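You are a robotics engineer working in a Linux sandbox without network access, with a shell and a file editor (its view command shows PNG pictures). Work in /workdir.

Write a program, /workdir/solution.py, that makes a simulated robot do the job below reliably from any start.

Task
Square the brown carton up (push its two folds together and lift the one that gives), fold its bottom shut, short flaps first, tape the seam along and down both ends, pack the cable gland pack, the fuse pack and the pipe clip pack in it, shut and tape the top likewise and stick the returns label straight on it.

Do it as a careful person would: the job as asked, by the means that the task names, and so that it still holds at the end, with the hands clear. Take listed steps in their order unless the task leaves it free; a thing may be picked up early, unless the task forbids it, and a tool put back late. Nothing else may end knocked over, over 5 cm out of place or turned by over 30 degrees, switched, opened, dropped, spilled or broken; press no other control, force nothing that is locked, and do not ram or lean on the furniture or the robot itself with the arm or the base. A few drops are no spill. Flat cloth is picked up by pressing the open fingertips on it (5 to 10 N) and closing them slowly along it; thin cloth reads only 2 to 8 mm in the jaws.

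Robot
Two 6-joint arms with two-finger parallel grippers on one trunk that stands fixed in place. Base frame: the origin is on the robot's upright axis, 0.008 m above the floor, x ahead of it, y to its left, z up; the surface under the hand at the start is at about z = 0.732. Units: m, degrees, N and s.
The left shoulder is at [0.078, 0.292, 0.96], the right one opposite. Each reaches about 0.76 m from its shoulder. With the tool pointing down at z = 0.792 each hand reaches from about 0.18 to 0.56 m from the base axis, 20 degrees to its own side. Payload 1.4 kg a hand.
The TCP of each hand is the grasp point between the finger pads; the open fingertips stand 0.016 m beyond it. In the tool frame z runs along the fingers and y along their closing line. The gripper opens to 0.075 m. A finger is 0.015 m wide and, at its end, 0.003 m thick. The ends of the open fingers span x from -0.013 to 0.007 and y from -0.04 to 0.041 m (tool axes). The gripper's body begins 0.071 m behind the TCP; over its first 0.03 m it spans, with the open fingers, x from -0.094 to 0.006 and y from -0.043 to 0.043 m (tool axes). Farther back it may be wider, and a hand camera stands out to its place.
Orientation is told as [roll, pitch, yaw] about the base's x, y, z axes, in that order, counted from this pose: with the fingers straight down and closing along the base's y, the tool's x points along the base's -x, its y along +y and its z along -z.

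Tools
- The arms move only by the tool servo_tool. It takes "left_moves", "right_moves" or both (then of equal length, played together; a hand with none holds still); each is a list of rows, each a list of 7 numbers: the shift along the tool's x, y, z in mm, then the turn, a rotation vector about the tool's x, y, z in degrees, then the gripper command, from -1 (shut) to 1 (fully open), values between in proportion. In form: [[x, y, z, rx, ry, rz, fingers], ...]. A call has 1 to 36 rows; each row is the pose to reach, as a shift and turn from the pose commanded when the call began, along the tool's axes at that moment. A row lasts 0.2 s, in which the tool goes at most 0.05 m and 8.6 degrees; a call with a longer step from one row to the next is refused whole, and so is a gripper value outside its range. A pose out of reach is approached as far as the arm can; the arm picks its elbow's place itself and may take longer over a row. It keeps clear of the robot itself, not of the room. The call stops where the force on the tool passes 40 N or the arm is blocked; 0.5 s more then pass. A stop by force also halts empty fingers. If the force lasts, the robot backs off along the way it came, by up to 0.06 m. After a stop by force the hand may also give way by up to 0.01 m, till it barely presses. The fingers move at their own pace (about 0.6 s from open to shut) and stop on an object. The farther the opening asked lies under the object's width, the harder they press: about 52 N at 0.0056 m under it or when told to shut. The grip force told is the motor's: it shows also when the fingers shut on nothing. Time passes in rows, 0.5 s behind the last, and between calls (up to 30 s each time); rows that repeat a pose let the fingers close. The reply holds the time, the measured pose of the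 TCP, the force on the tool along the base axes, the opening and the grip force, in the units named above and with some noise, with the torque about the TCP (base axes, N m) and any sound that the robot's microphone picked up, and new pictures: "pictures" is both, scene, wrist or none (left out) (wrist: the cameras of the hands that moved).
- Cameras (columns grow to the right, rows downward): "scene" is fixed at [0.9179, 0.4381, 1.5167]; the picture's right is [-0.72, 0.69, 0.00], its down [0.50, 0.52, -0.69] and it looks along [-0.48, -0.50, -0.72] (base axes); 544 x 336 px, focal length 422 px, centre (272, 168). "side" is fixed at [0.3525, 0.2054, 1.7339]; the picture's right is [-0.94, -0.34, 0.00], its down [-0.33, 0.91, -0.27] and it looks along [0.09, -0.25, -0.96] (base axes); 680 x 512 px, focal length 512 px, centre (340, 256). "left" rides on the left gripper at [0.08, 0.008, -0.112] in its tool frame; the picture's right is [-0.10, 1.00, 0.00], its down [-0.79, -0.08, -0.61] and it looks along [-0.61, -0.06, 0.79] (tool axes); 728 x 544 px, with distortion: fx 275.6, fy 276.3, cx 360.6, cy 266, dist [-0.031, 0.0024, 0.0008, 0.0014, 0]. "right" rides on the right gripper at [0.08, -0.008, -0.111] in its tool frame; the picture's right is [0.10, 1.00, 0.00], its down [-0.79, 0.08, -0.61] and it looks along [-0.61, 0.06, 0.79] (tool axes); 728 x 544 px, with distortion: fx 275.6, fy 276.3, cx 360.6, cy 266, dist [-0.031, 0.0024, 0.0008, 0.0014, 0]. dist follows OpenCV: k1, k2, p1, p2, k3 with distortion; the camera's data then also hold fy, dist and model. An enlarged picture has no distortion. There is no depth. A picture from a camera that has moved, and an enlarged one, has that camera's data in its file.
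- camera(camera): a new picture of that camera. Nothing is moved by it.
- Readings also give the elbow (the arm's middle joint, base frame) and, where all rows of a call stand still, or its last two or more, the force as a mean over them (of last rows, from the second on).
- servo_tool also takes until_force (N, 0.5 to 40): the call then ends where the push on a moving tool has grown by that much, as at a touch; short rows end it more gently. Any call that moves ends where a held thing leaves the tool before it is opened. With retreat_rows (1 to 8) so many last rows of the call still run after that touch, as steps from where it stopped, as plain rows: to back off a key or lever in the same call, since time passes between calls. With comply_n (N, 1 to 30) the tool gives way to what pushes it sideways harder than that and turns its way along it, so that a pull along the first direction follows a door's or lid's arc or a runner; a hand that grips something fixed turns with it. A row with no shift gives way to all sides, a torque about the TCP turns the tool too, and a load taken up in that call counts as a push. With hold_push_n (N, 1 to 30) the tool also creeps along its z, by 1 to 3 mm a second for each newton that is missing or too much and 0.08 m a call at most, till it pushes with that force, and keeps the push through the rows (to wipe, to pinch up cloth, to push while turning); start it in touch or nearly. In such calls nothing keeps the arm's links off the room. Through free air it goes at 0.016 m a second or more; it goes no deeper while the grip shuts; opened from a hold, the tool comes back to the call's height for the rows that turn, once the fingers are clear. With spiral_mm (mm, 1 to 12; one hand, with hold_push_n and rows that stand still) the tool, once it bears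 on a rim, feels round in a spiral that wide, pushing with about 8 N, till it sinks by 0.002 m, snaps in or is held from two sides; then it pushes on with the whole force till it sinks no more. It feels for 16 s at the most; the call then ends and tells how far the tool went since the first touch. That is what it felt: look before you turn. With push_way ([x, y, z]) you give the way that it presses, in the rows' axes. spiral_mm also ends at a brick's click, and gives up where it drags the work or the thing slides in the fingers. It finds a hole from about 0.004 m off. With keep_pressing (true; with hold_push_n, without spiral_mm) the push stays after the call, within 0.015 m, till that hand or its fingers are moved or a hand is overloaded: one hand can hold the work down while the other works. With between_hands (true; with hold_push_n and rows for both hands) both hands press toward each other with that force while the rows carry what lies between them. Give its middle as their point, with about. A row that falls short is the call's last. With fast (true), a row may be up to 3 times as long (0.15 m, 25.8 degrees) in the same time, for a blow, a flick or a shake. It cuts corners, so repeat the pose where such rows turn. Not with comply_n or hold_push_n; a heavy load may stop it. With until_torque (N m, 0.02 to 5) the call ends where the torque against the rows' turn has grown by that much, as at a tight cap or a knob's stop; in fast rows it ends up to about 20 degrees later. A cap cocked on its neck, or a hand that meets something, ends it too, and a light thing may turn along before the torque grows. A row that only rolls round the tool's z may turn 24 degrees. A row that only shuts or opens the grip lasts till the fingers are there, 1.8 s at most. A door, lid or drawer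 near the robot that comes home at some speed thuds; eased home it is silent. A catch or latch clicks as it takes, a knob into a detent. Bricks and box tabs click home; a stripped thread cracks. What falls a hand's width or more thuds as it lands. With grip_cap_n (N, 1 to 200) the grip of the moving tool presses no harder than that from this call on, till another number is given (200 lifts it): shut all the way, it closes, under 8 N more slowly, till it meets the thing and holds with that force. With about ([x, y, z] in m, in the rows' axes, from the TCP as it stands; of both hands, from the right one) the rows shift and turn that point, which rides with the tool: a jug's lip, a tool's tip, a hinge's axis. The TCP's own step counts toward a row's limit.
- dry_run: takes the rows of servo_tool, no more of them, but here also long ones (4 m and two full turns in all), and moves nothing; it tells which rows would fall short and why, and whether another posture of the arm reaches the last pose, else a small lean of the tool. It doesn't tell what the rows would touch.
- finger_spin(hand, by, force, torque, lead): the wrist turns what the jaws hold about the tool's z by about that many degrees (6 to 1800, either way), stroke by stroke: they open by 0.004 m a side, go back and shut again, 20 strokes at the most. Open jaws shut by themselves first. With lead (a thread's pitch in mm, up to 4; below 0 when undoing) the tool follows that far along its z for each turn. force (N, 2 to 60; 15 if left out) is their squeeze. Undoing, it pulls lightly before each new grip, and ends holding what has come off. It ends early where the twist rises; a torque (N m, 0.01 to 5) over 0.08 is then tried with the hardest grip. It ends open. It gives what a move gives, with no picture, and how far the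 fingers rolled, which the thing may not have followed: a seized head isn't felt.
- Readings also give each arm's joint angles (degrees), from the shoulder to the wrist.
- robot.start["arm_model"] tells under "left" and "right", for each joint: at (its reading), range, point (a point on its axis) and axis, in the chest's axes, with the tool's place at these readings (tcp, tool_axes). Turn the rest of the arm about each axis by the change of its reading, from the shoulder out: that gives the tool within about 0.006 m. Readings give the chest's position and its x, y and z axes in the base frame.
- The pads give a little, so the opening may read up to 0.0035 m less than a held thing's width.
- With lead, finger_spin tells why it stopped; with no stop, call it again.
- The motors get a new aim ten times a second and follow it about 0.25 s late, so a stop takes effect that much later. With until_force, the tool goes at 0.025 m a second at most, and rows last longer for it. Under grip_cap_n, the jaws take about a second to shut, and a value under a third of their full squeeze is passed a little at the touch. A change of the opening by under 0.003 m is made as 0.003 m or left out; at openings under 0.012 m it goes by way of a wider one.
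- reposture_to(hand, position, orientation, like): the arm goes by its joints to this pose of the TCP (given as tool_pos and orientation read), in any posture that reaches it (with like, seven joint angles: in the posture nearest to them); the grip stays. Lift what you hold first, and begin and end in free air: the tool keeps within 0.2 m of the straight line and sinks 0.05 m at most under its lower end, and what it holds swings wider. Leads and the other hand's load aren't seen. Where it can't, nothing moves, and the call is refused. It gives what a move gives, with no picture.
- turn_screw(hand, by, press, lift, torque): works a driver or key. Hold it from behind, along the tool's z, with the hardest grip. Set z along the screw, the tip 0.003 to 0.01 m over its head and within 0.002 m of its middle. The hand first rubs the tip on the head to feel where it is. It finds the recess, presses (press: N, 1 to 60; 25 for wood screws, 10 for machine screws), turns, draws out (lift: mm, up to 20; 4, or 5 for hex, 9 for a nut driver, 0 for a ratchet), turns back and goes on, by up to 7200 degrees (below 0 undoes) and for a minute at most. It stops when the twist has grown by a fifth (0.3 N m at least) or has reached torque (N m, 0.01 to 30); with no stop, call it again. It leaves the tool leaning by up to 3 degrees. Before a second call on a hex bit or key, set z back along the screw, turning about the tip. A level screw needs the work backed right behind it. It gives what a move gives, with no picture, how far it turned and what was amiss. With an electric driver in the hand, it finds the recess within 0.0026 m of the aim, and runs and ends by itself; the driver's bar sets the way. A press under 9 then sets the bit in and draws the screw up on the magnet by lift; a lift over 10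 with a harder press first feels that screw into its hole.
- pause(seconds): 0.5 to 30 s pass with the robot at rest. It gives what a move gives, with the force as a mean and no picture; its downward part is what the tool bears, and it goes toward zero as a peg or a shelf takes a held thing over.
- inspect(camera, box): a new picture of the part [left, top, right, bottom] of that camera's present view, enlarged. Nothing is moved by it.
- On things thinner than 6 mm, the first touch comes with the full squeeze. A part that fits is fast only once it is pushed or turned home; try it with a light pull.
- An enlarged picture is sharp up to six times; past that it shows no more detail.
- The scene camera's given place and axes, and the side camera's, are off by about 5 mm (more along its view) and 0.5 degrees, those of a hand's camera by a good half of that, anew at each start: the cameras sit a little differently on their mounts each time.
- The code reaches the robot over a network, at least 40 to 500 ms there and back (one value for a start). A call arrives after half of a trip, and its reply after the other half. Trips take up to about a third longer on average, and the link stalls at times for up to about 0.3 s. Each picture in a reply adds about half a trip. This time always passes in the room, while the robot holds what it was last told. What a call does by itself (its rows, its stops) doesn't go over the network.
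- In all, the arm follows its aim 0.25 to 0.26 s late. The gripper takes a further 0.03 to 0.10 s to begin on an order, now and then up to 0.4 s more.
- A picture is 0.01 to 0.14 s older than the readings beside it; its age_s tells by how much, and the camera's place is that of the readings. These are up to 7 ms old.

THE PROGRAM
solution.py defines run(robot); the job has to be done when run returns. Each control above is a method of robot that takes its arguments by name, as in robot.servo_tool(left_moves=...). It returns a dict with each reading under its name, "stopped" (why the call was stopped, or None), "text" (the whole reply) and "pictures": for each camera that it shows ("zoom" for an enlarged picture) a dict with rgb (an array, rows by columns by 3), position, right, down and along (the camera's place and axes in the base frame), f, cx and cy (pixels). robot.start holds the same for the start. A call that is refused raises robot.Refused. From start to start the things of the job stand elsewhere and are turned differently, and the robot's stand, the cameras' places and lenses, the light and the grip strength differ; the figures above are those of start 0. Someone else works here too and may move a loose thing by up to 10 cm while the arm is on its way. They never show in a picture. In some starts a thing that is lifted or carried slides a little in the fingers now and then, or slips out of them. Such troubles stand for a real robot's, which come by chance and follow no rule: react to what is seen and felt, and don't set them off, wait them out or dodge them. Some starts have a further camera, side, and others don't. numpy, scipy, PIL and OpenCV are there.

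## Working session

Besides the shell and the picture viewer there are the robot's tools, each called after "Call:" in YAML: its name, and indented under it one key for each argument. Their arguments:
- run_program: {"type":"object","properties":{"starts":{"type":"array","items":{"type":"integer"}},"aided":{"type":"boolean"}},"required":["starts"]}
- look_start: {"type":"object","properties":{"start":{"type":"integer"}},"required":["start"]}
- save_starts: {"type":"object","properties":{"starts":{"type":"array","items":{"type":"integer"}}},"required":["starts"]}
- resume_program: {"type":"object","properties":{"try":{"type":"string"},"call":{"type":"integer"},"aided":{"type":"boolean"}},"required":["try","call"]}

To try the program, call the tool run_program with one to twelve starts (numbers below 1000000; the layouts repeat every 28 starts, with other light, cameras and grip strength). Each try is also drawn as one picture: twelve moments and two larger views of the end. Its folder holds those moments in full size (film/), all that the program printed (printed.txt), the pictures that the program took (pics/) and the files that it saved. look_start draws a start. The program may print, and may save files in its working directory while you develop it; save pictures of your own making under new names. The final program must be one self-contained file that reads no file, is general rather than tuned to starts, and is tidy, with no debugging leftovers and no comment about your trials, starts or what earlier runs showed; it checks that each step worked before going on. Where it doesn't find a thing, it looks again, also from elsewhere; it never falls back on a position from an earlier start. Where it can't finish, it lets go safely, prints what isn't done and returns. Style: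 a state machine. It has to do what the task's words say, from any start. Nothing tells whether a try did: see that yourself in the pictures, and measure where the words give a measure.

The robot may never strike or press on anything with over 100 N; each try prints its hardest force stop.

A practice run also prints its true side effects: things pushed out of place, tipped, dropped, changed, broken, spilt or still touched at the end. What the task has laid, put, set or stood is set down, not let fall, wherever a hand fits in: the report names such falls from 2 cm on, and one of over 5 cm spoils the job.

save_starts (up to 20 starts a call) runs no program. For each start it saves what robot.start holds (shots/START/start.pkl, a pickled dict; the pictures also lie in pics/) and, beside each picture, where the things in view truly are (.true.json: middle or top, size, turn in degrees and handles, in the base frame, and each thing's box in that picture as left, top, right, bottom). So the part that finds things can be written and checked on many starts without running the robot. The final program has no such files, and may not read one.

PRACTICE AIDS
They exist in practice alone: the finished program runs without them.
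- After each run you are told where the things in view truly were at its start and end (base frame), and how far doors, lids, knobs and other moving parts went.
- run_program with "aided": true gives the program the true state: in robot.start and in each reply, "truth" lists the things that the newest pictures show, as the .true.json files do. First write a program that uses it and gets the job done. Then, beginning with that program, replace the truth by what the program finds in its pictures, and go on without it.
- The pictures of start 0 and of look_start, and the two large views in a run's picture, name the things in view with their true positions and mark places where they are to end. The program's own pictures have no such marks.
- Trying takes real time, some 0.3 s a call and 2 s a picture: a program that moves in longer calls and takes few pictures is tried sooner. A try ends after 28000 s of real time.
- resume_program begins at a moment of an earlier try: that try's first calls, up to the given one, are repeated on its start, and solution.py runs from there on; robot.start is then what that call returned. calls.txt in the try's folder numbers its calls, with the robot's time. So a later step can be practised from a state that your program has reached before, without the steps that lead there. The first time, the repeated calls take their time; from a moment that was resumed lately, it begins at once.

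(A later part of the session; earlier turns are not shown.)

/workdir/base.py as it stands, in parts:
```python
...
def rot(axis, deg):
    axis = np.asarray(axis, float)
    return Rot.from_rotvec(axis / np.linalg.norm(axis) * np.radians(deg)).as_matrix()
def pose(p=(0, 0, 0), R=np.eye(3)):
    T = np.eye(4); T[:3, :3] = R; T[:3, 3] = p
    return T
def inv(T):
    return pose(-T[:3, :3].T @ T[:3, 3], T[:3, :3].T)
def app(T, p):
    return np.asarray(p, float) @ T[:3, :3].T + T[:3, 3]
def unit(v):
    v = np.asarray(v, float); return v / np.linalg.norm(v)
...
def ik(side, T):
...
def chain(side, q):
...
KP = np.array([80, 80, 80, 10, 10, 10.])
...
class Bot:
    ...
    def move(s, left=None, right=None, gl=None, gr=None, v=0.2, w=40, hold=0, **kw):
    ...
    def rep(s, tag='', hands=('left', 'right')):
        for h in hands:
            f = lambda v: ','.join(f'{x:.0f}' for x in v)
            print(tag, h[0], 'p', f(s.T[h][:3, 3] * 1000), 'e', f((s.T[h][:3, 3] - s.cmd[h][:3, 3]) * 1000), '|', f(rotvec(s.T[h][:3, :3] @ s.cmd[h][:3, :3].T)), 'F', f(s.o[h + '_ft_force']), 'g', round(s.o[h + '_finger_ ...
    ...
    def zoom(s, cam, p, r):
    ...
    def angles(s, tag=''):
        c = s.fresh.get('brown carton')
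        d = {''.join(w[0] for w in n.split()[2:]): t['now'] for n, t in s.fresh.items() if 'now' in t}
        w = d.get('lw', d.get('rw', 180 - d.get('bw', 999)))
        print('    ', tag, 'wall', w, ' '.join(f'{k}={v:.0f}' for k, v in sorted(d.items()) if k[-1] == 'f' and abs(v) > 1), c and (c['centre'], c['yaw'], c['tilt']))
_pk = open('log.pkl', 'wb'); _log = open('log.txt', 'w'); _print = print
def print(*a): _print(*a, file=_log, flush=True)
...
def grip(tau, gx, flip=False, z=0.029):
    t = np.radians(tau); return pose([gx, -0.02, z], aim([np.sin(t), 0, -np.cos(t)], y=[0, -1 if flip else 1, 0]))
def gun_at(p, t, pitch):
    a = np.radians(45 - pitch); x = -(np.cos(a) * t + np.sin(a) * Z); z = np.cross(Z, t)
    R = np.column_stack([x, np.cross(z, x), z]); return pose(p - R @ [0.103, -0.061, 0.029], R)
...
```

View /workdir/v/m.png

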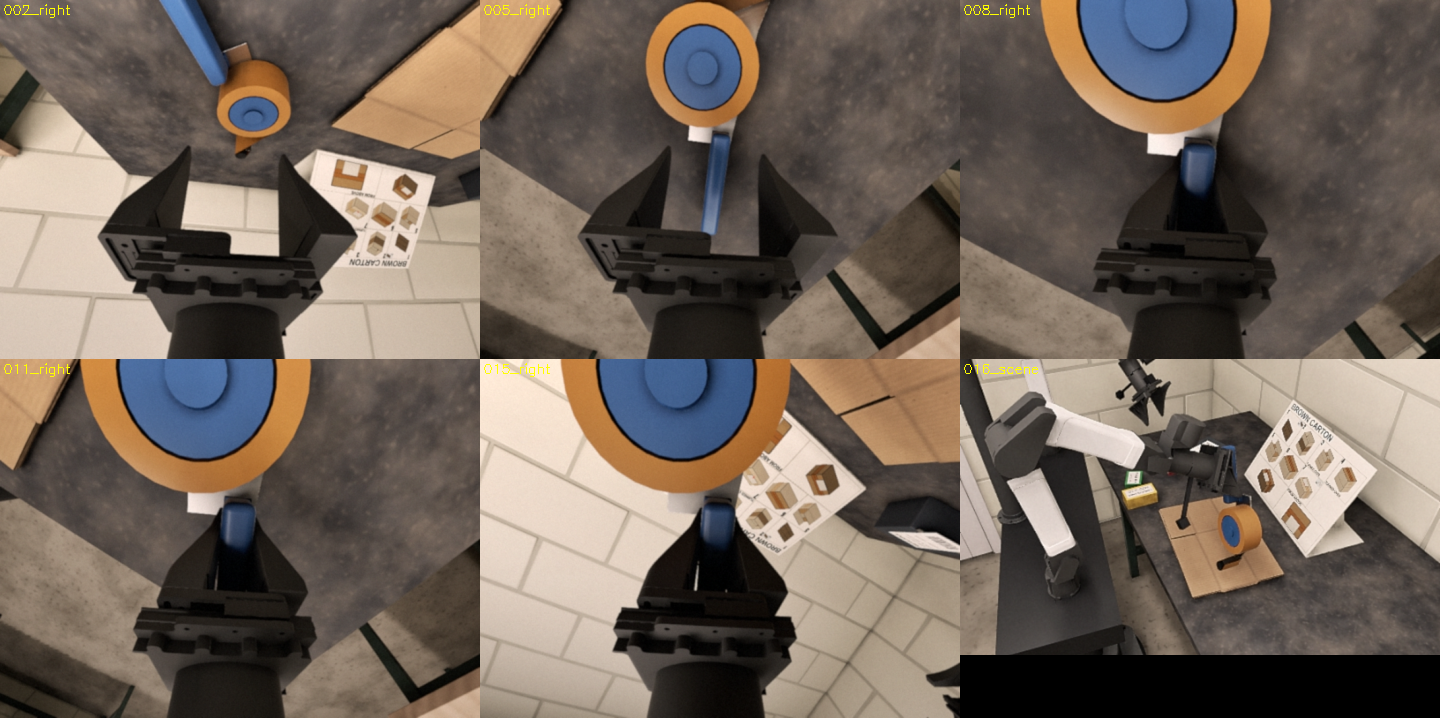

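```bash
cd /workdir && ls && cat base.py
```

```text
base.py
e1.py
e2.py
e3.py
e4.py
g.py
k1.py
k2.py
kin.py
last.sh
log.pkl
log.txt
mont.py
pics
runs
sheet.py
shots
show.sh
solution.py
start0
summ.py
top.py
v
import numpy as np, pickle, json
from scipy.spatial.transform import Rotation as Rot
np.set_printoptions(precision=3, suppress=True, linewidth=160)
DOWN = np.diag([-1.0, 1.0, -1.0])
X, Y, Z = np.eye(3)
def rot(axis, deg):
    axis = np.asarray(axis, float)
    return Rot.from_rotvec(axis / np.linalg.norm(axis) * np.radians(deg)).as_matrix()
def pose(p=(0, 0, 0), R=np.eye(3)):
    T = np.eye(4); T[:3, :3] = R; T[:3, 3] = p
    return T
def inv(T):
    return pose(-T[:3, :3].T @ T[:3, 3], T[:3, :3].T)
def app(T, p):
    return np.asarray(p, float) @ T[:3, :3].T + T[:3, 3]
def unit(v):
    v = np.asarray(v, float); return v / np.linalg.norm(v)
def rotvec(R):
    return np.degrees(Rot.from_matrix(R).as_rotvec())
def rpy(r, p, y):
    return Rot.from_euler('xyz', [r, p, y], degrees=True).as_matrix() @ DOWN
def aim(z, x=None, y=None):
    z = unit(z)
    if x is not None:
        y = unit(np.cross(z, x)); x = np.cross(y, z)
    else:
        x = unit(np.cross(y, z)); y = np.cross(z, x)
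    return np.column_stack([x, y, z])
def blend(A, B, t):
    w = Rot.from_matrix(A[:3, :3].T @ B[:3, :3]).as_rotvec()
    return pose(A[:3, 3] * (1 - t) + B[:3, 3] * t, A[:3, :3] @ Rot.from_rotvec(w * t).as_matrix())
LO = np.array([-148, -88, 2, -88, 2, -118.]); HI = np.array([173, 118, 175, 88, 178, 118.])
def ik(side, T):
    s = 1 if side == 'left' else -1
    R = T[:3, :3]
    W = T[:3, 3] + R @ [-0.0441, 0, -0.1664] - [0.06, 0.3 * s, 0.96]
    az = np.arctan2(W[1], W[0])
    e = np.array([np.cos(az), np.sin(az), 0]); n = np.array([-e[1], e[0], 0])
    z = R[:, 2]
    phi = np.arctan2(z @ e, z[2]) % (2 * np.pi)
    r = np.hypot(W[0], W[1]) - 0.02 - 0.074 * np.sin(phi); h = W[2] - 0.074 * np.cos(phi)
    D = np.hypot(r, h); a, b = 0.264, 0.2522
    c = (D * D - a * a - b * b) / (2 * a * b)
    bend = np.arccos(np.clip(c, -1, 1))
    q2 = np.arctan2(r, h) - np.arctan2(b * np.sin(bend), a + b * np.cos(bend))
    q3 = bend + np.radians(13.76)
    q4 = phi - q2 - q3
    q5 = np.pi / 2 + s * np.arcsin(np.clip(z @ n, -1, 1))
    a5 = -np.cos(phi) * e + np.sin(phi) * Z
    q6 = -s * np.arctan2(np.cross(a5, -R[:, 0]) @ z, a5 @ -R[:, 0])
    return np.degrees([-s * az, q2, q3, q4, q5, q6]), a + b - D
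def margin(side, T):
    q, slack = ik(side, T)
    return min((q - LO).min(), (HI - q).min(), slack * 1000)
def chain(side, q):
    s = 1 if side == 'left' else -1
    q = np.radians(q); az = -s * q[0]
    e = np.array([np.cos(az), np.sin(az), 0]); n = np.array([-e[1], e[0], 0])
    d = lambda a: np.sin(a) * e + np.cos(a) * Z
    p1 = np.array([0.06, 0.3 * s, 0.96]); p2 = p1 + 0.02 * e
    p3 = p2 + 0.264 * d(q[1]); p4 = p3 + 0.2522 * d(q[1] + q[2] - np.radians(13.76))
    phi = q[1] + q[2] + q[3]; W = p4 + 0.074 * d(phi); a5 = d(phi - np.pi / 2)
    t = s * (q[4] - np.pi / 2); z = np.cos(t) * d(phi) + np.sin(t) * n
    x = -(np.cos(q[5]) * a5 - s * np.sin(q[5]) * np.cross(z, a5))
    R = np.column_stack([x, np.cross(z, x), z])
    return pose(W + R @ [0.0441, 0, 0.1664], R), np.array([p1, p2, p3, p4, W, W]), np.array([-s * Z, n, n, n, s * a5, -s * z])
KP = np.array([80, 80, 80, 10, 10, 10.])
def press(side, T, F, at=(0, 0, 0.016)):
    q, _ = ik(side, T)
    T0, P, A = chain(side, q)
    tau = np.cross(A, app(T, at) - P) @ np.asarray(F, float)
    return chain(side, q + np.degrees(tau / KP))[0]
class Bot:
    def __init__(s, robot):
        s.r = robot; s.truth = {}; s.log = []
        s.take(robot.start)
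        s.cmd = {h: s.T[h].copy() for h in s.T}
        s.g = {h: (-1 if s.o[h + '_grasp_force'] > 5 else s.o[h + '_finger_gap'] / 0.0375 - 1) for h in s.T}
    def take(s, o):
        if 'left_tool_pos' in o:
            s.o = o
            s.T = {h: pose(o[h + '_tool_pos'], rpy(*o[h + '_orientation'])) for h in ('left', 'right')}
        s.fresh = {t['name']: t for t in o.get('truth') or []}
        s.truth.update(s.fresh)
        return o
    def move(s, left=None, right=None, gl=None, gr=None, v=0.2, w=40, hold=0, **kw):
        way = {h: p for h, p in (('left', left), ('right', right)) if p is not None}
        for h, g in (('left', gl), ('right', gr)):
            if g is not None:
                s.g[h] = float(np.clip(g / 0.0375 - 1, -1, 1)); way.setdefault(h, s.cmd[h])
        way = {h: (p if isinstance(p, list) else [p]) for h, p in way.items()}
        N = max(len(p) for p in way.values())
        way = {h: [s.cmd[h]] + p + [p[-1]] * (N - len(p)) for h, p in way.items()}
        path = {h: [] for h in way}
        for i in range(N):
            n = 1
            for h, p in way.items():
                D = inv(p[i]) @ p[i + 1]
                n = max(n, int(np.ceil(max(np.linalg.norm(D[:3, 3]) / (v * .2), np.linalg.norm(rotvec(D[:3, :3])) / (w * .2)) - 1e-6)))
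            for h, p in way.items():
                path[h] += [blend(p[i], p[i + 1], (k + 1) / n) for k in range(n)]
        for h in path:
            path[h] += [path[h][-1]] * hold
            m = min(margin(h, T) for T in path[h])
            if m < 0: print('!! out of reach', h, round(m, 1), ik(h, min(path[h], key=lambda T: margin(h, T))))
        n = len(next(iter(path.values())))
        for i in range(0, n, 36):
            a = {}
            for h in path:
                rows = []
                for T in path[h][i:i + 36]:
                    D = inv(s.cmd[h]) @ T
                    rows.append([*(D[:3, 3] * 1000).tolist(), *rotvec(D[:3, :3]).tolist(), s.g[h]])
                a[h + '_moves'] = rows
            o = s.take(s.r.servo_tool(**a, **kw))
            for h in path: s.cmd[h] = path[h][i:i + 36][-1]
            s.log.append(({h: s.cmd[h].copy() for h in s.cmd}, {k: v for k, v in o.items() if k != 'pictures'})); pickle.dump(s.log[-1], _pk); _pk.flush()
            if o['stopped']:
                print('STOP', o['stopped'])
                for h in path: s.cmd[h] = s.T[h].copy()
                break
        return o
    def rep(s, tag='', hands=('left', 'right')):
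        for h in hands:
            f = lambda v: ','.join(f'{x:.0f}' for x in v)
            print(tag, h[0], 'p', f(s.T[h][:3, 3] * 1000), 'e', f((s.T[h][:3, 3] - s.cmd[h][:3, 3]) * 1000), '|', f(rotvec(s.T[h][:3, :3] @ s.cmd[h][:3, :3].T)), 'F', f(s.o[h + '_ft_force']), 'g', round(s.o[h + '_finger_gap'] * 1000, 1))
    def cam(s, c):
        return s.take(s.r.camera(camera=c))['pictures'][c]
    def zoom(s, cam, p, r):
        if not hasattr(s, 'cams'): s.cams = {}
        if cam not in s.cams or cam in ('left', 'right'):
            s.cams[cam] = s.r.start['pictures'][cam] if cam in ('scene', 'side') and cam in s.r.start.get('pictures', {}) else s.cam(cam)
        c = s.cams[cam]; H, W = c['rgb'].shape[:2]
        d = np.array(p) - c['position']; zz = d @ c['along']
        u, v = c['cx'] + c['f'] * (d @ c['right']) / zz, c['cy'] + c['f'] * (d @ c['down']) / zz
        rr = r * c['f'] / zz
        try:
            return s.take(s.r.inspect(camera=cam, box=[int(max(0, u - rr)), int(max(0, v - rr)), int(min(W, u + rr)), int(min(H, v + rr))]))['pictures']['zoom']
        except s.r.Refused as e: print('zoom refused', e)
    def angles(s, tag=''):
        c = s.fresh.get('brown carton')
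        d = {''.join(w[0] for w in n.split()[2:]): t['now'] for n, t in s.fresh.items() if 'now' in t}
        w = d.get('lw', d.get('rw', 180 - d.get('bw', 999)))
        print('    ', tag, 'wall', w, ' '.join(f'{k}={v:.0f}' for k, v in sorted(d.items()) if k[-1] == 'f' and abs(v) > 1), c and (c['centre'], c['yaw'], c['tilt']))
_pk = open('log.pkl', 'wb'); _log = open('log.txt', 'w'); _print = print
def print(*a): _print(*a, file=_log, flush=True)
def carton_frame(b):
    c = b.truth['brown carton']
    return pose(np.array(c['centre']) - [0, 0, .002], rot(Z, c['yaw']))
def grip(tau, gx, flip=False, z=0.029):
    t = np.radians(tau); return pose([gx, -0.02, z], aim([np.sin(t), 0, -np.cos(t)], y=[0, -1 if flip else 1, 0]))
def gun_at(p, t, pitch):
    a = np.radians(45 - pitch); x = -(np.cos(a) * t + np.sin(a) * Z); z = np.cross(Z, t)
    R = np.column_stack([x, np.cross(z, x), z]); return pose(p - R @ [0.103, -0.061, 0.029], R)
def gun_frame(b):
    g = b.truth['blue tape gun']; R = rot(Z, g['yaw'])
    return pose(np.array(g['centre']) + R @ [0.038, 0.003, -0.029], R)
def jpath(side, A, B, n=10):
    a, b = ik(side, A)[0], ik(side, B)[0]
    return [chain(side, a + (b - a) * (i + 1) / n)[0] for i in range(n)]
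```

```bash
cd /workdir && cat e2.py && echo ------------- && cat e4.py && cat show.sh last.sh mont.py
```

```text
def square(b, robot):
    def tip(p, t, gap, s):
        t = np.radians(t); R = aim([s * np.sin(t), 0, -np.cos(t)], x=[0, -1, 0])
        return C @ pose(np.array(p) - R @ [0, -s * (gap / 2 + 0.003), 0.016], R)
    C = carton_frame(b); cx = C[:3, 0]
    tl, tr, gl, gr = 20, 25, 0.004, 0.015
    b.move(left=tip([-0.12, 0, 0.1], tl, gl, 1), right=tip([0.27, 0, 0.1], tr, gr, -1), gl=gl, gr=gr)
    b.move(left=tip([-0.12, 0, -0.005], tl, gl, 1), right=tip([0.27, 0, 0.0], tr, gr, -1), v=0.1); b.rep()
    for f, h in ((6, 0), (10, 0), (10, 0.02), (14, 0.025), (18, 0.03)):
        b.move(left=press('left', tip([-0.112, 0, 0.004], tl, gl, 1), f * cx - 6 * Z), right=press('right', tip([0.262, 0, h + 0.009], tr, gr, -1), -f * cx + (1 if h else -5) * Z), v=0.1)
        b.angles((f, h)); b.rep()
        if b.truth['brown carton left wall']['now'] > 6: break
    else:
        b.cam('left'); b.cam('right'); return
    for a, f in ((15, 8), (25, 5), (40, 3), (55, 3), (70, 3), (85, 3), (100, 3)):
        r = 0.15; u = np.array([np.cos(np.radians(a)), 0, np.sin(np.radians(a))]); sh = 0.06 * min(1, a / 70)
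        p = np.array([0.112, 0, 0.004]) + r * u + 0.004 * np.array([u[2], 0, -u[0]])
        d = C[:3, :3] @ unit(p - [-0.112, 0, 0])
        b.move(left=press('left', tip([-0.112 + sh, 0, 0.004], max(tl, a - 55), gl, 1), f * cx - 1 * Z), right=press('right', tip(p + [sh, 0, 0], tr + 0.4 * a, gr, -1), -f * d), v=0.1); b.rep(a); b.angles()
        if a in (40, 100): b.cam('right'); b.cam('left'); b.zoom('side', C[:3, 3], 0.3)
    b.move(right=tip([0.27, 0, 0.18], 60, gr, -1), v=0.1); b.angles()
    b.take(robot.pause(seconds=10)); b.angles()
def run(robot):
    b = Bot(robot); square(b, robot)
-------------
def run(robot):
    b = Bot(robot)
    b.move(right=pose([0.5, -0.55, 0.92], rpy(0, -30, 10))); b.cam('right')
    print(b.truth['blue tape gun'])
    G = gun_frame(b); H = grip(20, -0.085, True, 0.02)
    up = lambda T, h: pose([0, 0, h]) @ T
    print(ik('right', G @ H))
    b.move(right=jpath('right', b.cmd['right'], up(G @ H, 0.09))); b.cam('right')
    b.move(right=up(G @ H, -0.004), v=0.1); b.rep('', ['right'])
    b.move(gr=0, hold=5); b.rep('', ['right']); b.cam('right')
    b.move(right=up(G @ H, 0.12), v=0.1, hold=3); b.rep('', ['right']); b.cam('right'); print(b.fresh.get('blue tape gun'))
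    C = carton_frame(b); t = rot(Z, 100) @ X
    p = app(C, [0.22, 0.01, 0.013 + 0.0115])
    b.move(right=jpath('right', b.cmd['right'], gun_at(p + 0.08 * Z, t, -20) @ H), left=pose([0.4, 0.25, 0.95], rpy(0, -40, -50)), hold=3); b.rep('', ['right']); b.cam('right'); print(b.fresh.get('blue tape gun'))
    b.cam('scene')
#!/bin/bash
# show.sh cols width pattern
d=$(/workdir/last.sh); python3 /workdir/mont.py /workdir/v/m.png $1 $2 $(ls $d/pics/*.png | grep -v '/000_' | grep -E "${3:-.}")
#!/bin/bash
ls -dt /workdir/runs/* | head -1
import sys,cv2,numpy as np
def mont(files,out,cols=2,w=None):
    ims=[cv2.imread(f) for f in files]
    if w: ims=[cv2.resize(i,None,fx=w/i.shape[1],fy=w/i.shape[1],interpolation=cv2.INTER_AREA) for i in ims]
    H=max(i.shape[0] for i in ims);W=max(i.shape[1] for i in ims)
    o=[]
    for f,i in zip(files,ims):
        c=np.zeros((H,W,3),np.uint8);c[:i.shape[0],:i.shape[1]]=i
        cv2.putText(c,f.split('/')[-1][:-4],(3,14),0,0.45,(0,255,255),1);o.append(c)
    while len(o)%cols:o.append(o[0]*0)
    cv2.imwrite(out,np.vstack([np.hstack(o[i:i+cols]) for i in range(0,len(o),cols)]))
if __name__=='__main__':
    mont(sys.argv[4:],sys.argv[1],int(sys.argv[2]),int(sys.argv[3]) or None)
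```

```bash
cd /workdir && ls runs runs/013_start15 runs/013_start15/pics runs/013_start15/film; cat runs/013_start15/log.txt; cat runs/013_start15/calls.txt | cut -c1-200; ls v start0/pics
```

```text
runs:
003_start0
003_start7
004_start4
004_start7
005_start6
006_start22
007_start15
008_start22
009_start22
010_start22
011_start22
012_start22
013_start15

runs/013_start15:
calls.txt
film
film.png
log.pkl
log.txt
pics
printed.txt
solution.py

runs/013_start15/film:
00_0s.png
01_0s.png
02_8s.png
03_8s.png
04_15s.png
05_15s.png
06_23s.png
07_23s.png
08_24s.png
09_24s.png
10_24s.png
11_24s.png

runs/013_start15/pics:
000_left.json
000_left.png
000_right.json
000_right.png
000_scene.json
000_scene.png
000_side.json
000_side.png
002_right.json
002_right.png
005_right.json
005_right.png
008_right.json
008_right.png
011_right.json
011_right.png
015_right.json
015_right.png
016_scene.json
016_scene.png
{'name': 'blue tape gun', 'centre': [0.556, -0.534, 0.767], 'size': [0.307, 0.125, 0.058], 'yaw': 38.0, 'tilt': 0, 'foot_top_z': [0.738, 0.796], 'handles': [[0.493, -0.605, 0.767]]}
(array([-40.681,  71.171,  49.204,  55.539,  70.405, 102.025]), np.float64(0.024483678418209198))
 r p 532,-578,762 e 2,-1,8 | -1,-1,0 F 1,-1,1 g 75.0
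 r p 534,-579,761 e 4,-3,7 | -1,-1,0 F -2,3,1 g 21.9
 r p 520,-577,848 e -9,-1,-30 | -0,4,-0 F -0,-0,-5 g 21.9
{'name': 'blue tape gun', 'centre': [0.543, -0.532, 0.851], 'size': [0.307, 0.125, 0.058], 'yaw': 39.0, 'tilt': 6, 'foot_top_z': [0.807, 0.895], 'handles': [[0.481, -0.604, 0.856]]}
 r p 473,-255,997 e -11,2,-34 | 1,7,0 F 2,0,-4 g 21.9
{'name': 'blue tape gun', 'centre': [0.466, -0.292, 0.96], 'size': [0.307, 0.125, 0.058], 'yaw': -97.0, 'tilt': 82, 'foot_top_z': [0.792, 1.128], 'handles': [[0.467, -0.236, 1.037]]}
1 3.4 s servo_tool
2 3.5 s camera
3 8.3 s servo_tool
4 8.4 s camera
5 10.1 s servo_tool
6 12.2 s servo_tool
7 12.3 s camera
8 15.0 s servo_tool
9 15.0 s camera
10 22.9 s servo_tool
11 23.6 s servo_tool
12 23.7 s camera
13 23.8 s camera
start0/pics:
000_left.json
000_left.png
000_right.json
000_right.png
000_scene.json
000_scene.png
000_side.json
000_side.png

v:
m.png
m2.png
s1.png
s2.png
s3.png
```

View /workdir/start0/pics/000_scene.png

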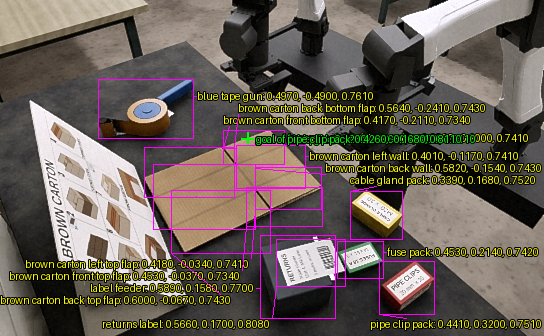

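View /workdir/start0/pics/000_side.png

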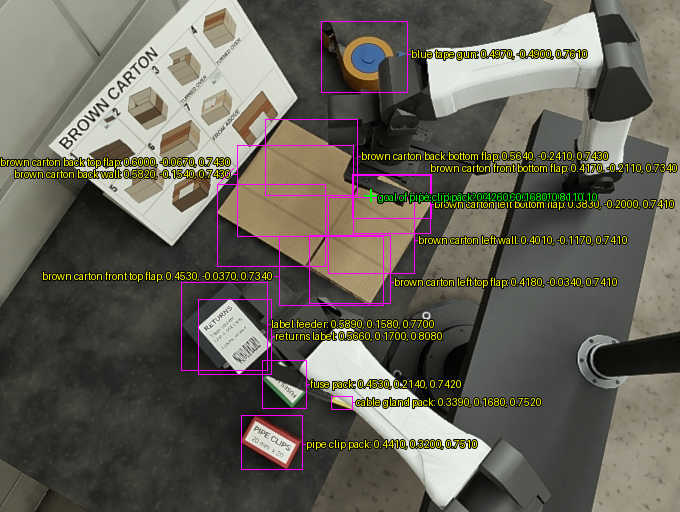

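```bash
cd /workdir && cat > mk.py <<'EOF'
import sys,pickle,numpy as np
src=open('base.py').read()
res='RESUME=None\n'
if len(sys.argv)>2:
    d='runs/'+sys.argv[2]; n=int(sys.argv[3])
    t=float(open(d+'/calls.txt').read().split('\n')[n-1].split()[1])
    f=open(d+'/log.pkl','rb'); L=[]
    while True:
        try: L.append(pickle.load(f))
        except EOFError: break
    e=[x for x in L if x[1]['clock']<=t+0.051][-1]
    res='RESUME=%r\n'%({'cmd':{h:e[0][h].tolist() for h in ('left','right')},'truth':e[2] if len(e)>2 else {},'mem':pickle.dumps(e[3]) if len(e)>3 else pickle.dumps({}),'g':e[4] if len(e)>4 else None},)
    print('resume at',t,e[1]['clock'])
open('solution.py','w').write(res+src+open(sys.argv[1]).read())
EOF
python3 - <<'EOF'
s=open('/workdir/base.py').read()
s=s.replace("""else s.o[h + '_finger_gap'] / 0.0375 - 1) for h in s.T}
""","""else s.o[h + '_finger_gap'] / 0.0375 - 1) for h in s.T}
        s.mem = {}
        if RESUME:
            s.cmd = {h: np.array(T) for h, T in RESUME['cmd'].items()}; s.truth = {**RESUME['truth'], **s.truth}; s.mem = pickle.loads(RESUME['mem']); s.g = RESUME['g'] or s.g
        s.save()
    def save(s):
        pickle.dump(({h: s.cmd[h].copy() for h in s.cmd}, {k: v for k, v in s.o.items() if k != 'pictures'}, s.truth, s.mem, s.g), _pk); _pk.flush()
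""")
s=s.replace("""            s.log.append(({h: s.cmd[h].copy() for h in s.cmd}, {k: v for k, v in o.items() if k != 'pictures'})); pickle.dump(s.log[-1], _pk); _pk.flush()
            if o['stopped']:
                print('STOP', o['stopped'])
                for h in path: s.cmd[h] = s.T[h].copy()
                break
""","""            if o['stopped']:
                print('STOP', o['stopped'])
                for h in path: s.cmd[h] = s.T[h].copy()
            s.save()
            for l in o['text'].split('\\n'):
                if 'sound' in l.lower() or 'heard' in l.lower(): print('SOUND', l)
            if o['stopped']: break
""")
open('/workdir/base.py','w').write(s)
EOF
python3 - <<'EOF'
import pickle
f=open('/workdir/runs/013_start15/log.pkl','rb');L=[]
while True:
    try:L.append(pickle.load(f))
    except EOFError:break
print(L[-1][1]['text']); print(L[-1][1].keys())
for t in L[-1][1]['truth']: print(t)
EOF
python3 mont.py v/m.png 2 0 runs/013_start15/pics/015_right.png runs/013_start15/pics/016_scene.png
```

```text
clock: 23.6
left_tool_pos: [0.4002, 0.2495, 0.9487]
left_orientation: [-0.3, -39.6, -49.5]
left_ft_force: [2.0, -0.9, -0.2]
left_mean force: [1.86, 0.2, 0.87]
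left_torque: [0.03, 0.04, 0.02]
left_finger_gap: 0.075
left_grasp_force: 0.0
left_joint angles: [-0.9, -1.5, 0.0, 117.4, 36.5, 60.4, -43.1]
left_elbow: [0.0729, 0.2999, 1.2241]
right_tool_pos: [0.4726, -0.2552, 0.9966]
right_orientation: [-42.6, -54.8, 50.3]
right_ft_force: [1.8, 0.3, -3.7]
right_mean force: [2.02, 0.0, -3.41]
right_torque: [0.2, 0.01, 0.05]
right_finger_gap: 0.0219
right_grasp_force: 50.3
right_joint angles: [12.0, -8.6, 0.0, 132.3, -8.3, 99.1, -21.2]
right_elbow: [0.041, -0.3039, 1.2209]
left joints allow a turn about the tool's z of: [70.0, -170.0]
right joints allow a turn about the tool's z of: [140.0, -90.0]
chest position: [-0.0, -0.0, 0.96]
chest axes: [[1.0, 0.0, -0.0001], [0.0, 1.0, 0.0], [0.0001, 0.0, 1.0]]
dict_keys(['stopped', 'text', 'clock', 'left_tool_pos', 'left_orientation', 'left_ft_force', 'left_mean force', 'left_torque', 'left_finger_gap', 'left_grasp_force', 'left_joint angles', 'left_elbow', 'right_tool_pos', 'right_orientation', 'right_ft_force', 'right_mean force', 'right_torque', 'right_finger_gap', 'right_grasp_force', 'right_joint angles', 'right_elbow', "left joints allow a turn about the tool's z of", "right joints allow a turn about the tool's z of", 'chest position', 'chest axes', 'truth'])
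{'name': 'brown carton', 'centre': [0.476, -0.08, 0.74], 'size': [0.22, 0.101, 0.004], 'yaw': -91.0, 'tilt': 0, 'foot_top_z': [0.738, 0.742]}
{'name': 'cable gland pack', 'centre': [0.307, 0.097, 0.758], 'size': [0.1, 0.054, 0.04], 'yaw': -174.0, 'tilt': 0, 'foot_top_z': [0.738, 0.778]}
{'name': 'brown carton inside', 'top': [0.432, -0.08, 0.817], 'size': [0.208, 0.138], 'yaw': -91.0}
{'name': 'fuse pack', 'centre': [0.309, 0.205, 0.748], 'size': [0.078, 0.054, 0.02], 'yaw': -107.0, 'tilt': 0, 'foot_top_z': [0.738, 0.758]}
{'name': 'pipe clip pack', 'centre': [0.458, 0.253, 0.757], 'size': [0.095, 0.05, 0.038], 'yaw': -90.0, 'tilt': 0, 'foot_top_z': [0.738, 0.776]}
{'name': 'returns label', 'centre': [0.566, 0.209, 0.813], 'size': [0.076, 0.114, 0.0], 'yaw': -63.0, 'tilt': 0, 'foot_top_z': [0.813, 0.814]}
{'name': 'blue tape gun', 'centre': [0.466, -0.292, 0.96], 'size': [0.307, 0.125, 0.058], 'yaw': -97.0, 'tilt': 82, 'foot_top_z': [0.792, 1.128], 'handles': [[0.467, -0.236, 1.037]]}
{'name': 'brown carton back wall', 'centre': [0.474, -0.23, 0.749], 'moves': 'turns', 'axis': [-1.0, 0.01, 0.0], 'pivot': [0.472, -0.34, 0.747], 'now': 178.0, 'shut_open': [90.0, 0.0]}
{'name': 'brown carton right wall', 'centre': [0.473, -0.265, 0.742], 'moves': 'turns', 'axis': [-1.0, 0.01, 0.0], 'pivot': [0.475, -0.19, 0.742], 'now': 2.0, 'shut_open': [90.0, 0.0]}
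{'name': 'brown carton back bottom flap', 'centre': [0.385, -0.229, 0.749], 'handles': [[0.355, -0.264, 0.749]], 'moves': 'turns', 'axis': [-0.01, -1.0, 0.0], 'pivot': [0.423, -0.229, 0.749], 'now': 0.0, 'shut_open': [90.0, 0.0]}
{'name': 'brown carton back top flap', 'centre': [0.563, -0.231, 0.749], 'handles': [[0.593, -0.232, 0.749]], 'moves': 'turns', 'axis': [0.01, 1.0, 0.0], 'pivot': [0.525, -0.231, 0.749], 'now': 0.0, 'shut_open': [90.0, 0.0]}
{'name': 'brown carton right bottom flap', 'centre': [0.389, -0.264, 0.742], 'handles': [[0.359, -0.24, 0.742]], 'moves': 'turns', 'axis': [0.01, 1.0, -0.03], 'pivot': [0.427, -0.265, 0.742], 'now': -0.0, 'shut_open': [90.0, 0.0]}
{'name': 'label feeder', 'centre': [0.589, 0.221, 0.776], 'size': [0.12, 0.118, 0.075], 'yaw': -63.0, 'tilt': 0, 'foot_top_z': [0.738, 0.813]}
{'name': 'brown carton right top flap', 'centre': [0.558, -0.266, 0.742], 'handles': [[0.588, -0.267, 0.742]], 'moves': 'turns', 'axis': [-0.01, -1.0, 0.03], 'pivot': [0.52, -0.266, 0.742], 'now': -0.0, 'shut_open': [90.0, 0.0]}
{'name': 'brown carton front bottom flap', 'centre': [0.387, -0.079, 0.74], 'handles': [[0.358, -0.043, 0.74]], 'moves': 'turns', 'axis': [0.01, 1.0, 0.0], 'pivot': [0.426, -0.079, 0.74], 'now': 0.0, 'shut_open': [90.0, 0.0]}
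{'name': 'brown carton front top flap', 'centre': [0.565, -0.082, 0.74], 'handles': [[0.595, -0.082, 0.74]], 'moves': 'turns', 'axis': [-0.01, -1.0, 0.0], 'pivot': [0.527, -0.081, 0.74], 'now': 0.0, 'shut_open': [90.0, 0.0]}
```

View /workdir/v/m.png

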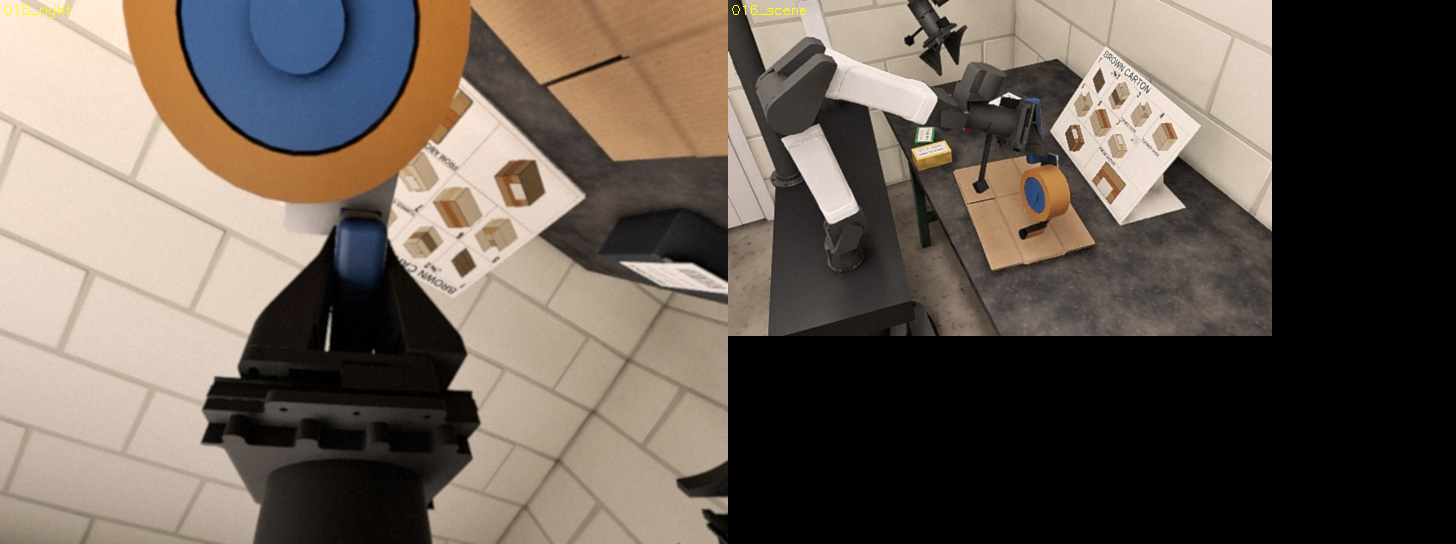

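```bash
cd /workdir && cat >> base.py <<'EOF'
def loaded(side, T, loads):
    q, _ = ik(side, T)
    T0, P, A = chain(side, q)
    tau = sum(np.cross(A, np.asarray(p) - P) @ np.asarray(F, float) for p, F in loads)
    return chain(side, q + np.degrees(tau / KP))[0]
ROLLER = np.array([0.103, -0.061, 0.029])
def gun_cmd(G, H, F=(0, 0, 0), W=4.3):
    return loaded('right', G @ H, [(app(G, [-0.01, -0.01, 0.029]), W * Z), (app(G, ROLLER), F)])
def look_from(side, c, p, up=Z):
    s = 1 if side == 'left' else -1
    a = unit(np.array(p) - c); r = unit(np.cross(a, up)); d = np.cross(a, r)
    at = unit([-0.61, -0.06 * s, 0.79]); rt = unit([-0.1 * s, 1, 0]); dt = np.cross(at, rt); rt = np.cross(dt, at)
    R = np.column_stack([r, d, a]) @ np.column_stack([rt, dt, at]).T
    return pose(np.array(c) - R @ [0.08, 0.008 * s, -0.112], R)
def news(b):
    for n, t in b.fresh.items():
        if 'tape' in n: print('    ', t)
EOF
cat > e5.py <<'EOF'
def run(robot):
    b = Bot(robot)
    H = grip(20, -0.085, True, 0.02)
    C = pose([0.476, -0.08, 0.738], rot(Z, -91)); t = rot(Z, 95) @ X
    p = app(C, [0.22, 0.01, 0.013 + 0.0115])
    L = look_from('left', [0.33, 0.03, 0.93], p + 0.05 * t); print(ik('left', L))
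    b.move(right=gun_cmd(gun_at(p + 0.03 * Z, t, 0), H), left=L, hold=3); b.rep(); b.zoom('scene', p + 0.05 * Z, 0.12); b.zoom('left', p + 0.04 * Z, 0.1); news(b)
    print('roller', app(b.T['right'] @ inv(H), ROLLER) - p)
    b.move(right=gun_cmd(gun_at(p, t, 0), H, -6 * Z), hold=3, v=0.05); b.rep('', ['right']); news(b); b.angles()
    print('roller', app(b.T['right'] @ inv(H), ROLLER) - p)
    b.zoom('scene', p + 0.05 * Z, 0.12); b.zoom('left', p + 0.04 * Z, 0.1)
    for d in (0.04, 0.08):
        b.move(right=gun_cmd(gun_at(p + d * t, t, 0), H, -6 * Z), hold=3, v=0.05); b.rep('', ['right']); news(b); b.angles()
        print('roller', app(b.T['right'] @ inv(H), ROLLER) - p)
    b.zoom('scene', p + 0.05 * Z, 0.12); b.zoom('left', p + 0.04 * Z + 0.04 * t, 0.1)
    print(b.o['text'])
EOF
python3 mk.py e5.py 013_start15 13
```

```text
resume at 23.8 23.6
```

Call:
resume_program:
  try: "013_start15"
  call: 13
  aided: true

```text
start 15: the program ran to its end; ended at 35 s after 13 calls; force stops 0; side effects: pk gun is still touched; picture: runs/014_start15/film.png
truly, at the start (base frame, m): brown carton middle [0.476, -0.08, 0.74], turned -91.0 degrees; cable gland pack middle [0.307, 0.097, 0.758], turned -174.0 degrees; brown carton inside top [0.432, -0.08, 0.817], turned -91.0 degrees; fuse pack middle [0.309, 0.205, 0.748], turned -107.0 degrees; pipe clip pack middle [0.458, 0.253, 0.757], turned -90.0 degrees; returns label middle [0.566, 0.209, 0.813], turned -63.0 degrees; brown carton left bottom flap middle [0.392, -0.044, 0.746], turned to 0.0 degrees (shut 90.0, open 0.0); brown carton front bottom flap middle [0.387, -0.079, 0.74], turned to 0.0 degrees (shut 90.0, open 0.0); brown carton back bottom flap middle [0.385, -0.229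, 0.749], turned to 0.0 degrees (shut 90.0, open 0.0); label feeder middle [0.589, 0.221, 0.776], turned -63.0 degrees; brown carton left wall middle [0.477, -0.045, 0.746], turned to 2.0 degrees (shut 90.0, open 0.0); brown carton right bottom flap middle [0.389, -0.264, 0.742], turned to -0.0 degrees (shut 90.0, open 0.0); brown carton back wall middle [0.474, -0.23, 0.749], turned to 178.0 degrees (shut 90.0, open 0.0); brown carton left top flap middle [0.562, -0.046, 0.746], turned to 0.0 degrees (shut 90.0, open 0.0); brown carton right wall middle [0.473, -0.265, 0.742], turned to 2.0 degrees (shut 90.0, open 0.0); brown carton front top flap middle [0.565, -0.082, 0.74], turned to 0.0 degrees (shut 90.0, open 0.0)
truly, at the end (base frame, m): brown carton middle [0.476, -0.08, 0.74], turned -91.0 degrees; cable gland pack middle [0.307, 0.097, 0.758], turned -174.0 degrees; brown carton inside top [0.432, -0.08, 0.817], turned -91.0 degrees; fuse pack middle [0.309, 0.205, 0.748], turned -107.0 degrees; pipe clip pack middle [0.458, 0.253, 0.757], turned -90.0 degrees; returns label middle [0.566, 0.209, 0.813], turned -63.0 degrees; blue tape gun middle [0.455, -0.178, 0.907], turned -89.0 degrees; brown carton left bottom flap middle [0.392, -0.044, 0.746], turned to 0.0 degrees (shut 90.0, open 0.0); brown carton back wall middle [0.474, -0.23, 0.749], turned to 178.0 degrees (shut 90.0, open 0.0); brown carton left wall middle [0.477, -0.045, 0.746], turned to 2.0 degrees (shut 90.0, open 0.0); brown carton front bottom flap middle [0.387, -0.079, 0.74], turned to 0.0 degrees (shut 90.0, open 0.0); brown carton back bottom flap middle [0.385, -0.229, 0.749], turned to 0.0 degrees (shut 90.0, open 0.0); brown carton front top flap middle [0.565, -0.081,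 0.74], turned to 0.0 degrees (shut 90.0, open 0.0); brown carton right wall middle [0.473, -0.265, 0.742], turned to 2.0 degrees (shut 90.0, open 0.0); brown carton back top flap middle [0.563, -0.231, 0.749], turned to 0.0 degrees (shut 90.0, open 0.0); brown carton left top flap middle [0.562, -0.046, 0.746], turned to 0.0 degrees (shut 90.0, open 0.0)
truly, parts that move: brown carton left bottom flap turns from 90 (shut) to 0 (open) degrees: 0 at the start, 0 to 0 on the way, 0 at the end; brown carton front bottom flap turns from 90 (shut) to 0 (open) degrees: 0 at the start, 0 to 0 on the way, 0 at the end; brown carton back bottom flap turns from 90 (shut) to 0 (open) degrees: 0 at the start, 0 to 0 on the way, 0 at the end; brown carton left wall turns from 90 (shut) to 0 (open) degrees: 2 at the start, 2 to 2 on the way, 2 at the end; brown carton right bottom flap turns from 90 (shut) to 0 (open) degrees: -0 at the start, -0 to -0 on the way, 0 at the end; brown carton back wall turns from 90 (shut) to 0 (open) degrees: 178 at the start, 178 to 178 on the way, 178 at the end; brown carton left top flap turns from 90 (shut) to 0 (open) degrees: 0 at the start, 0 to 0 on the way, 0 at the end; brown carton right wall turns from 90 (shut) to 0 (open) degrees: 2 at the start, 2 to 2 on the way, 2 at the end
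```

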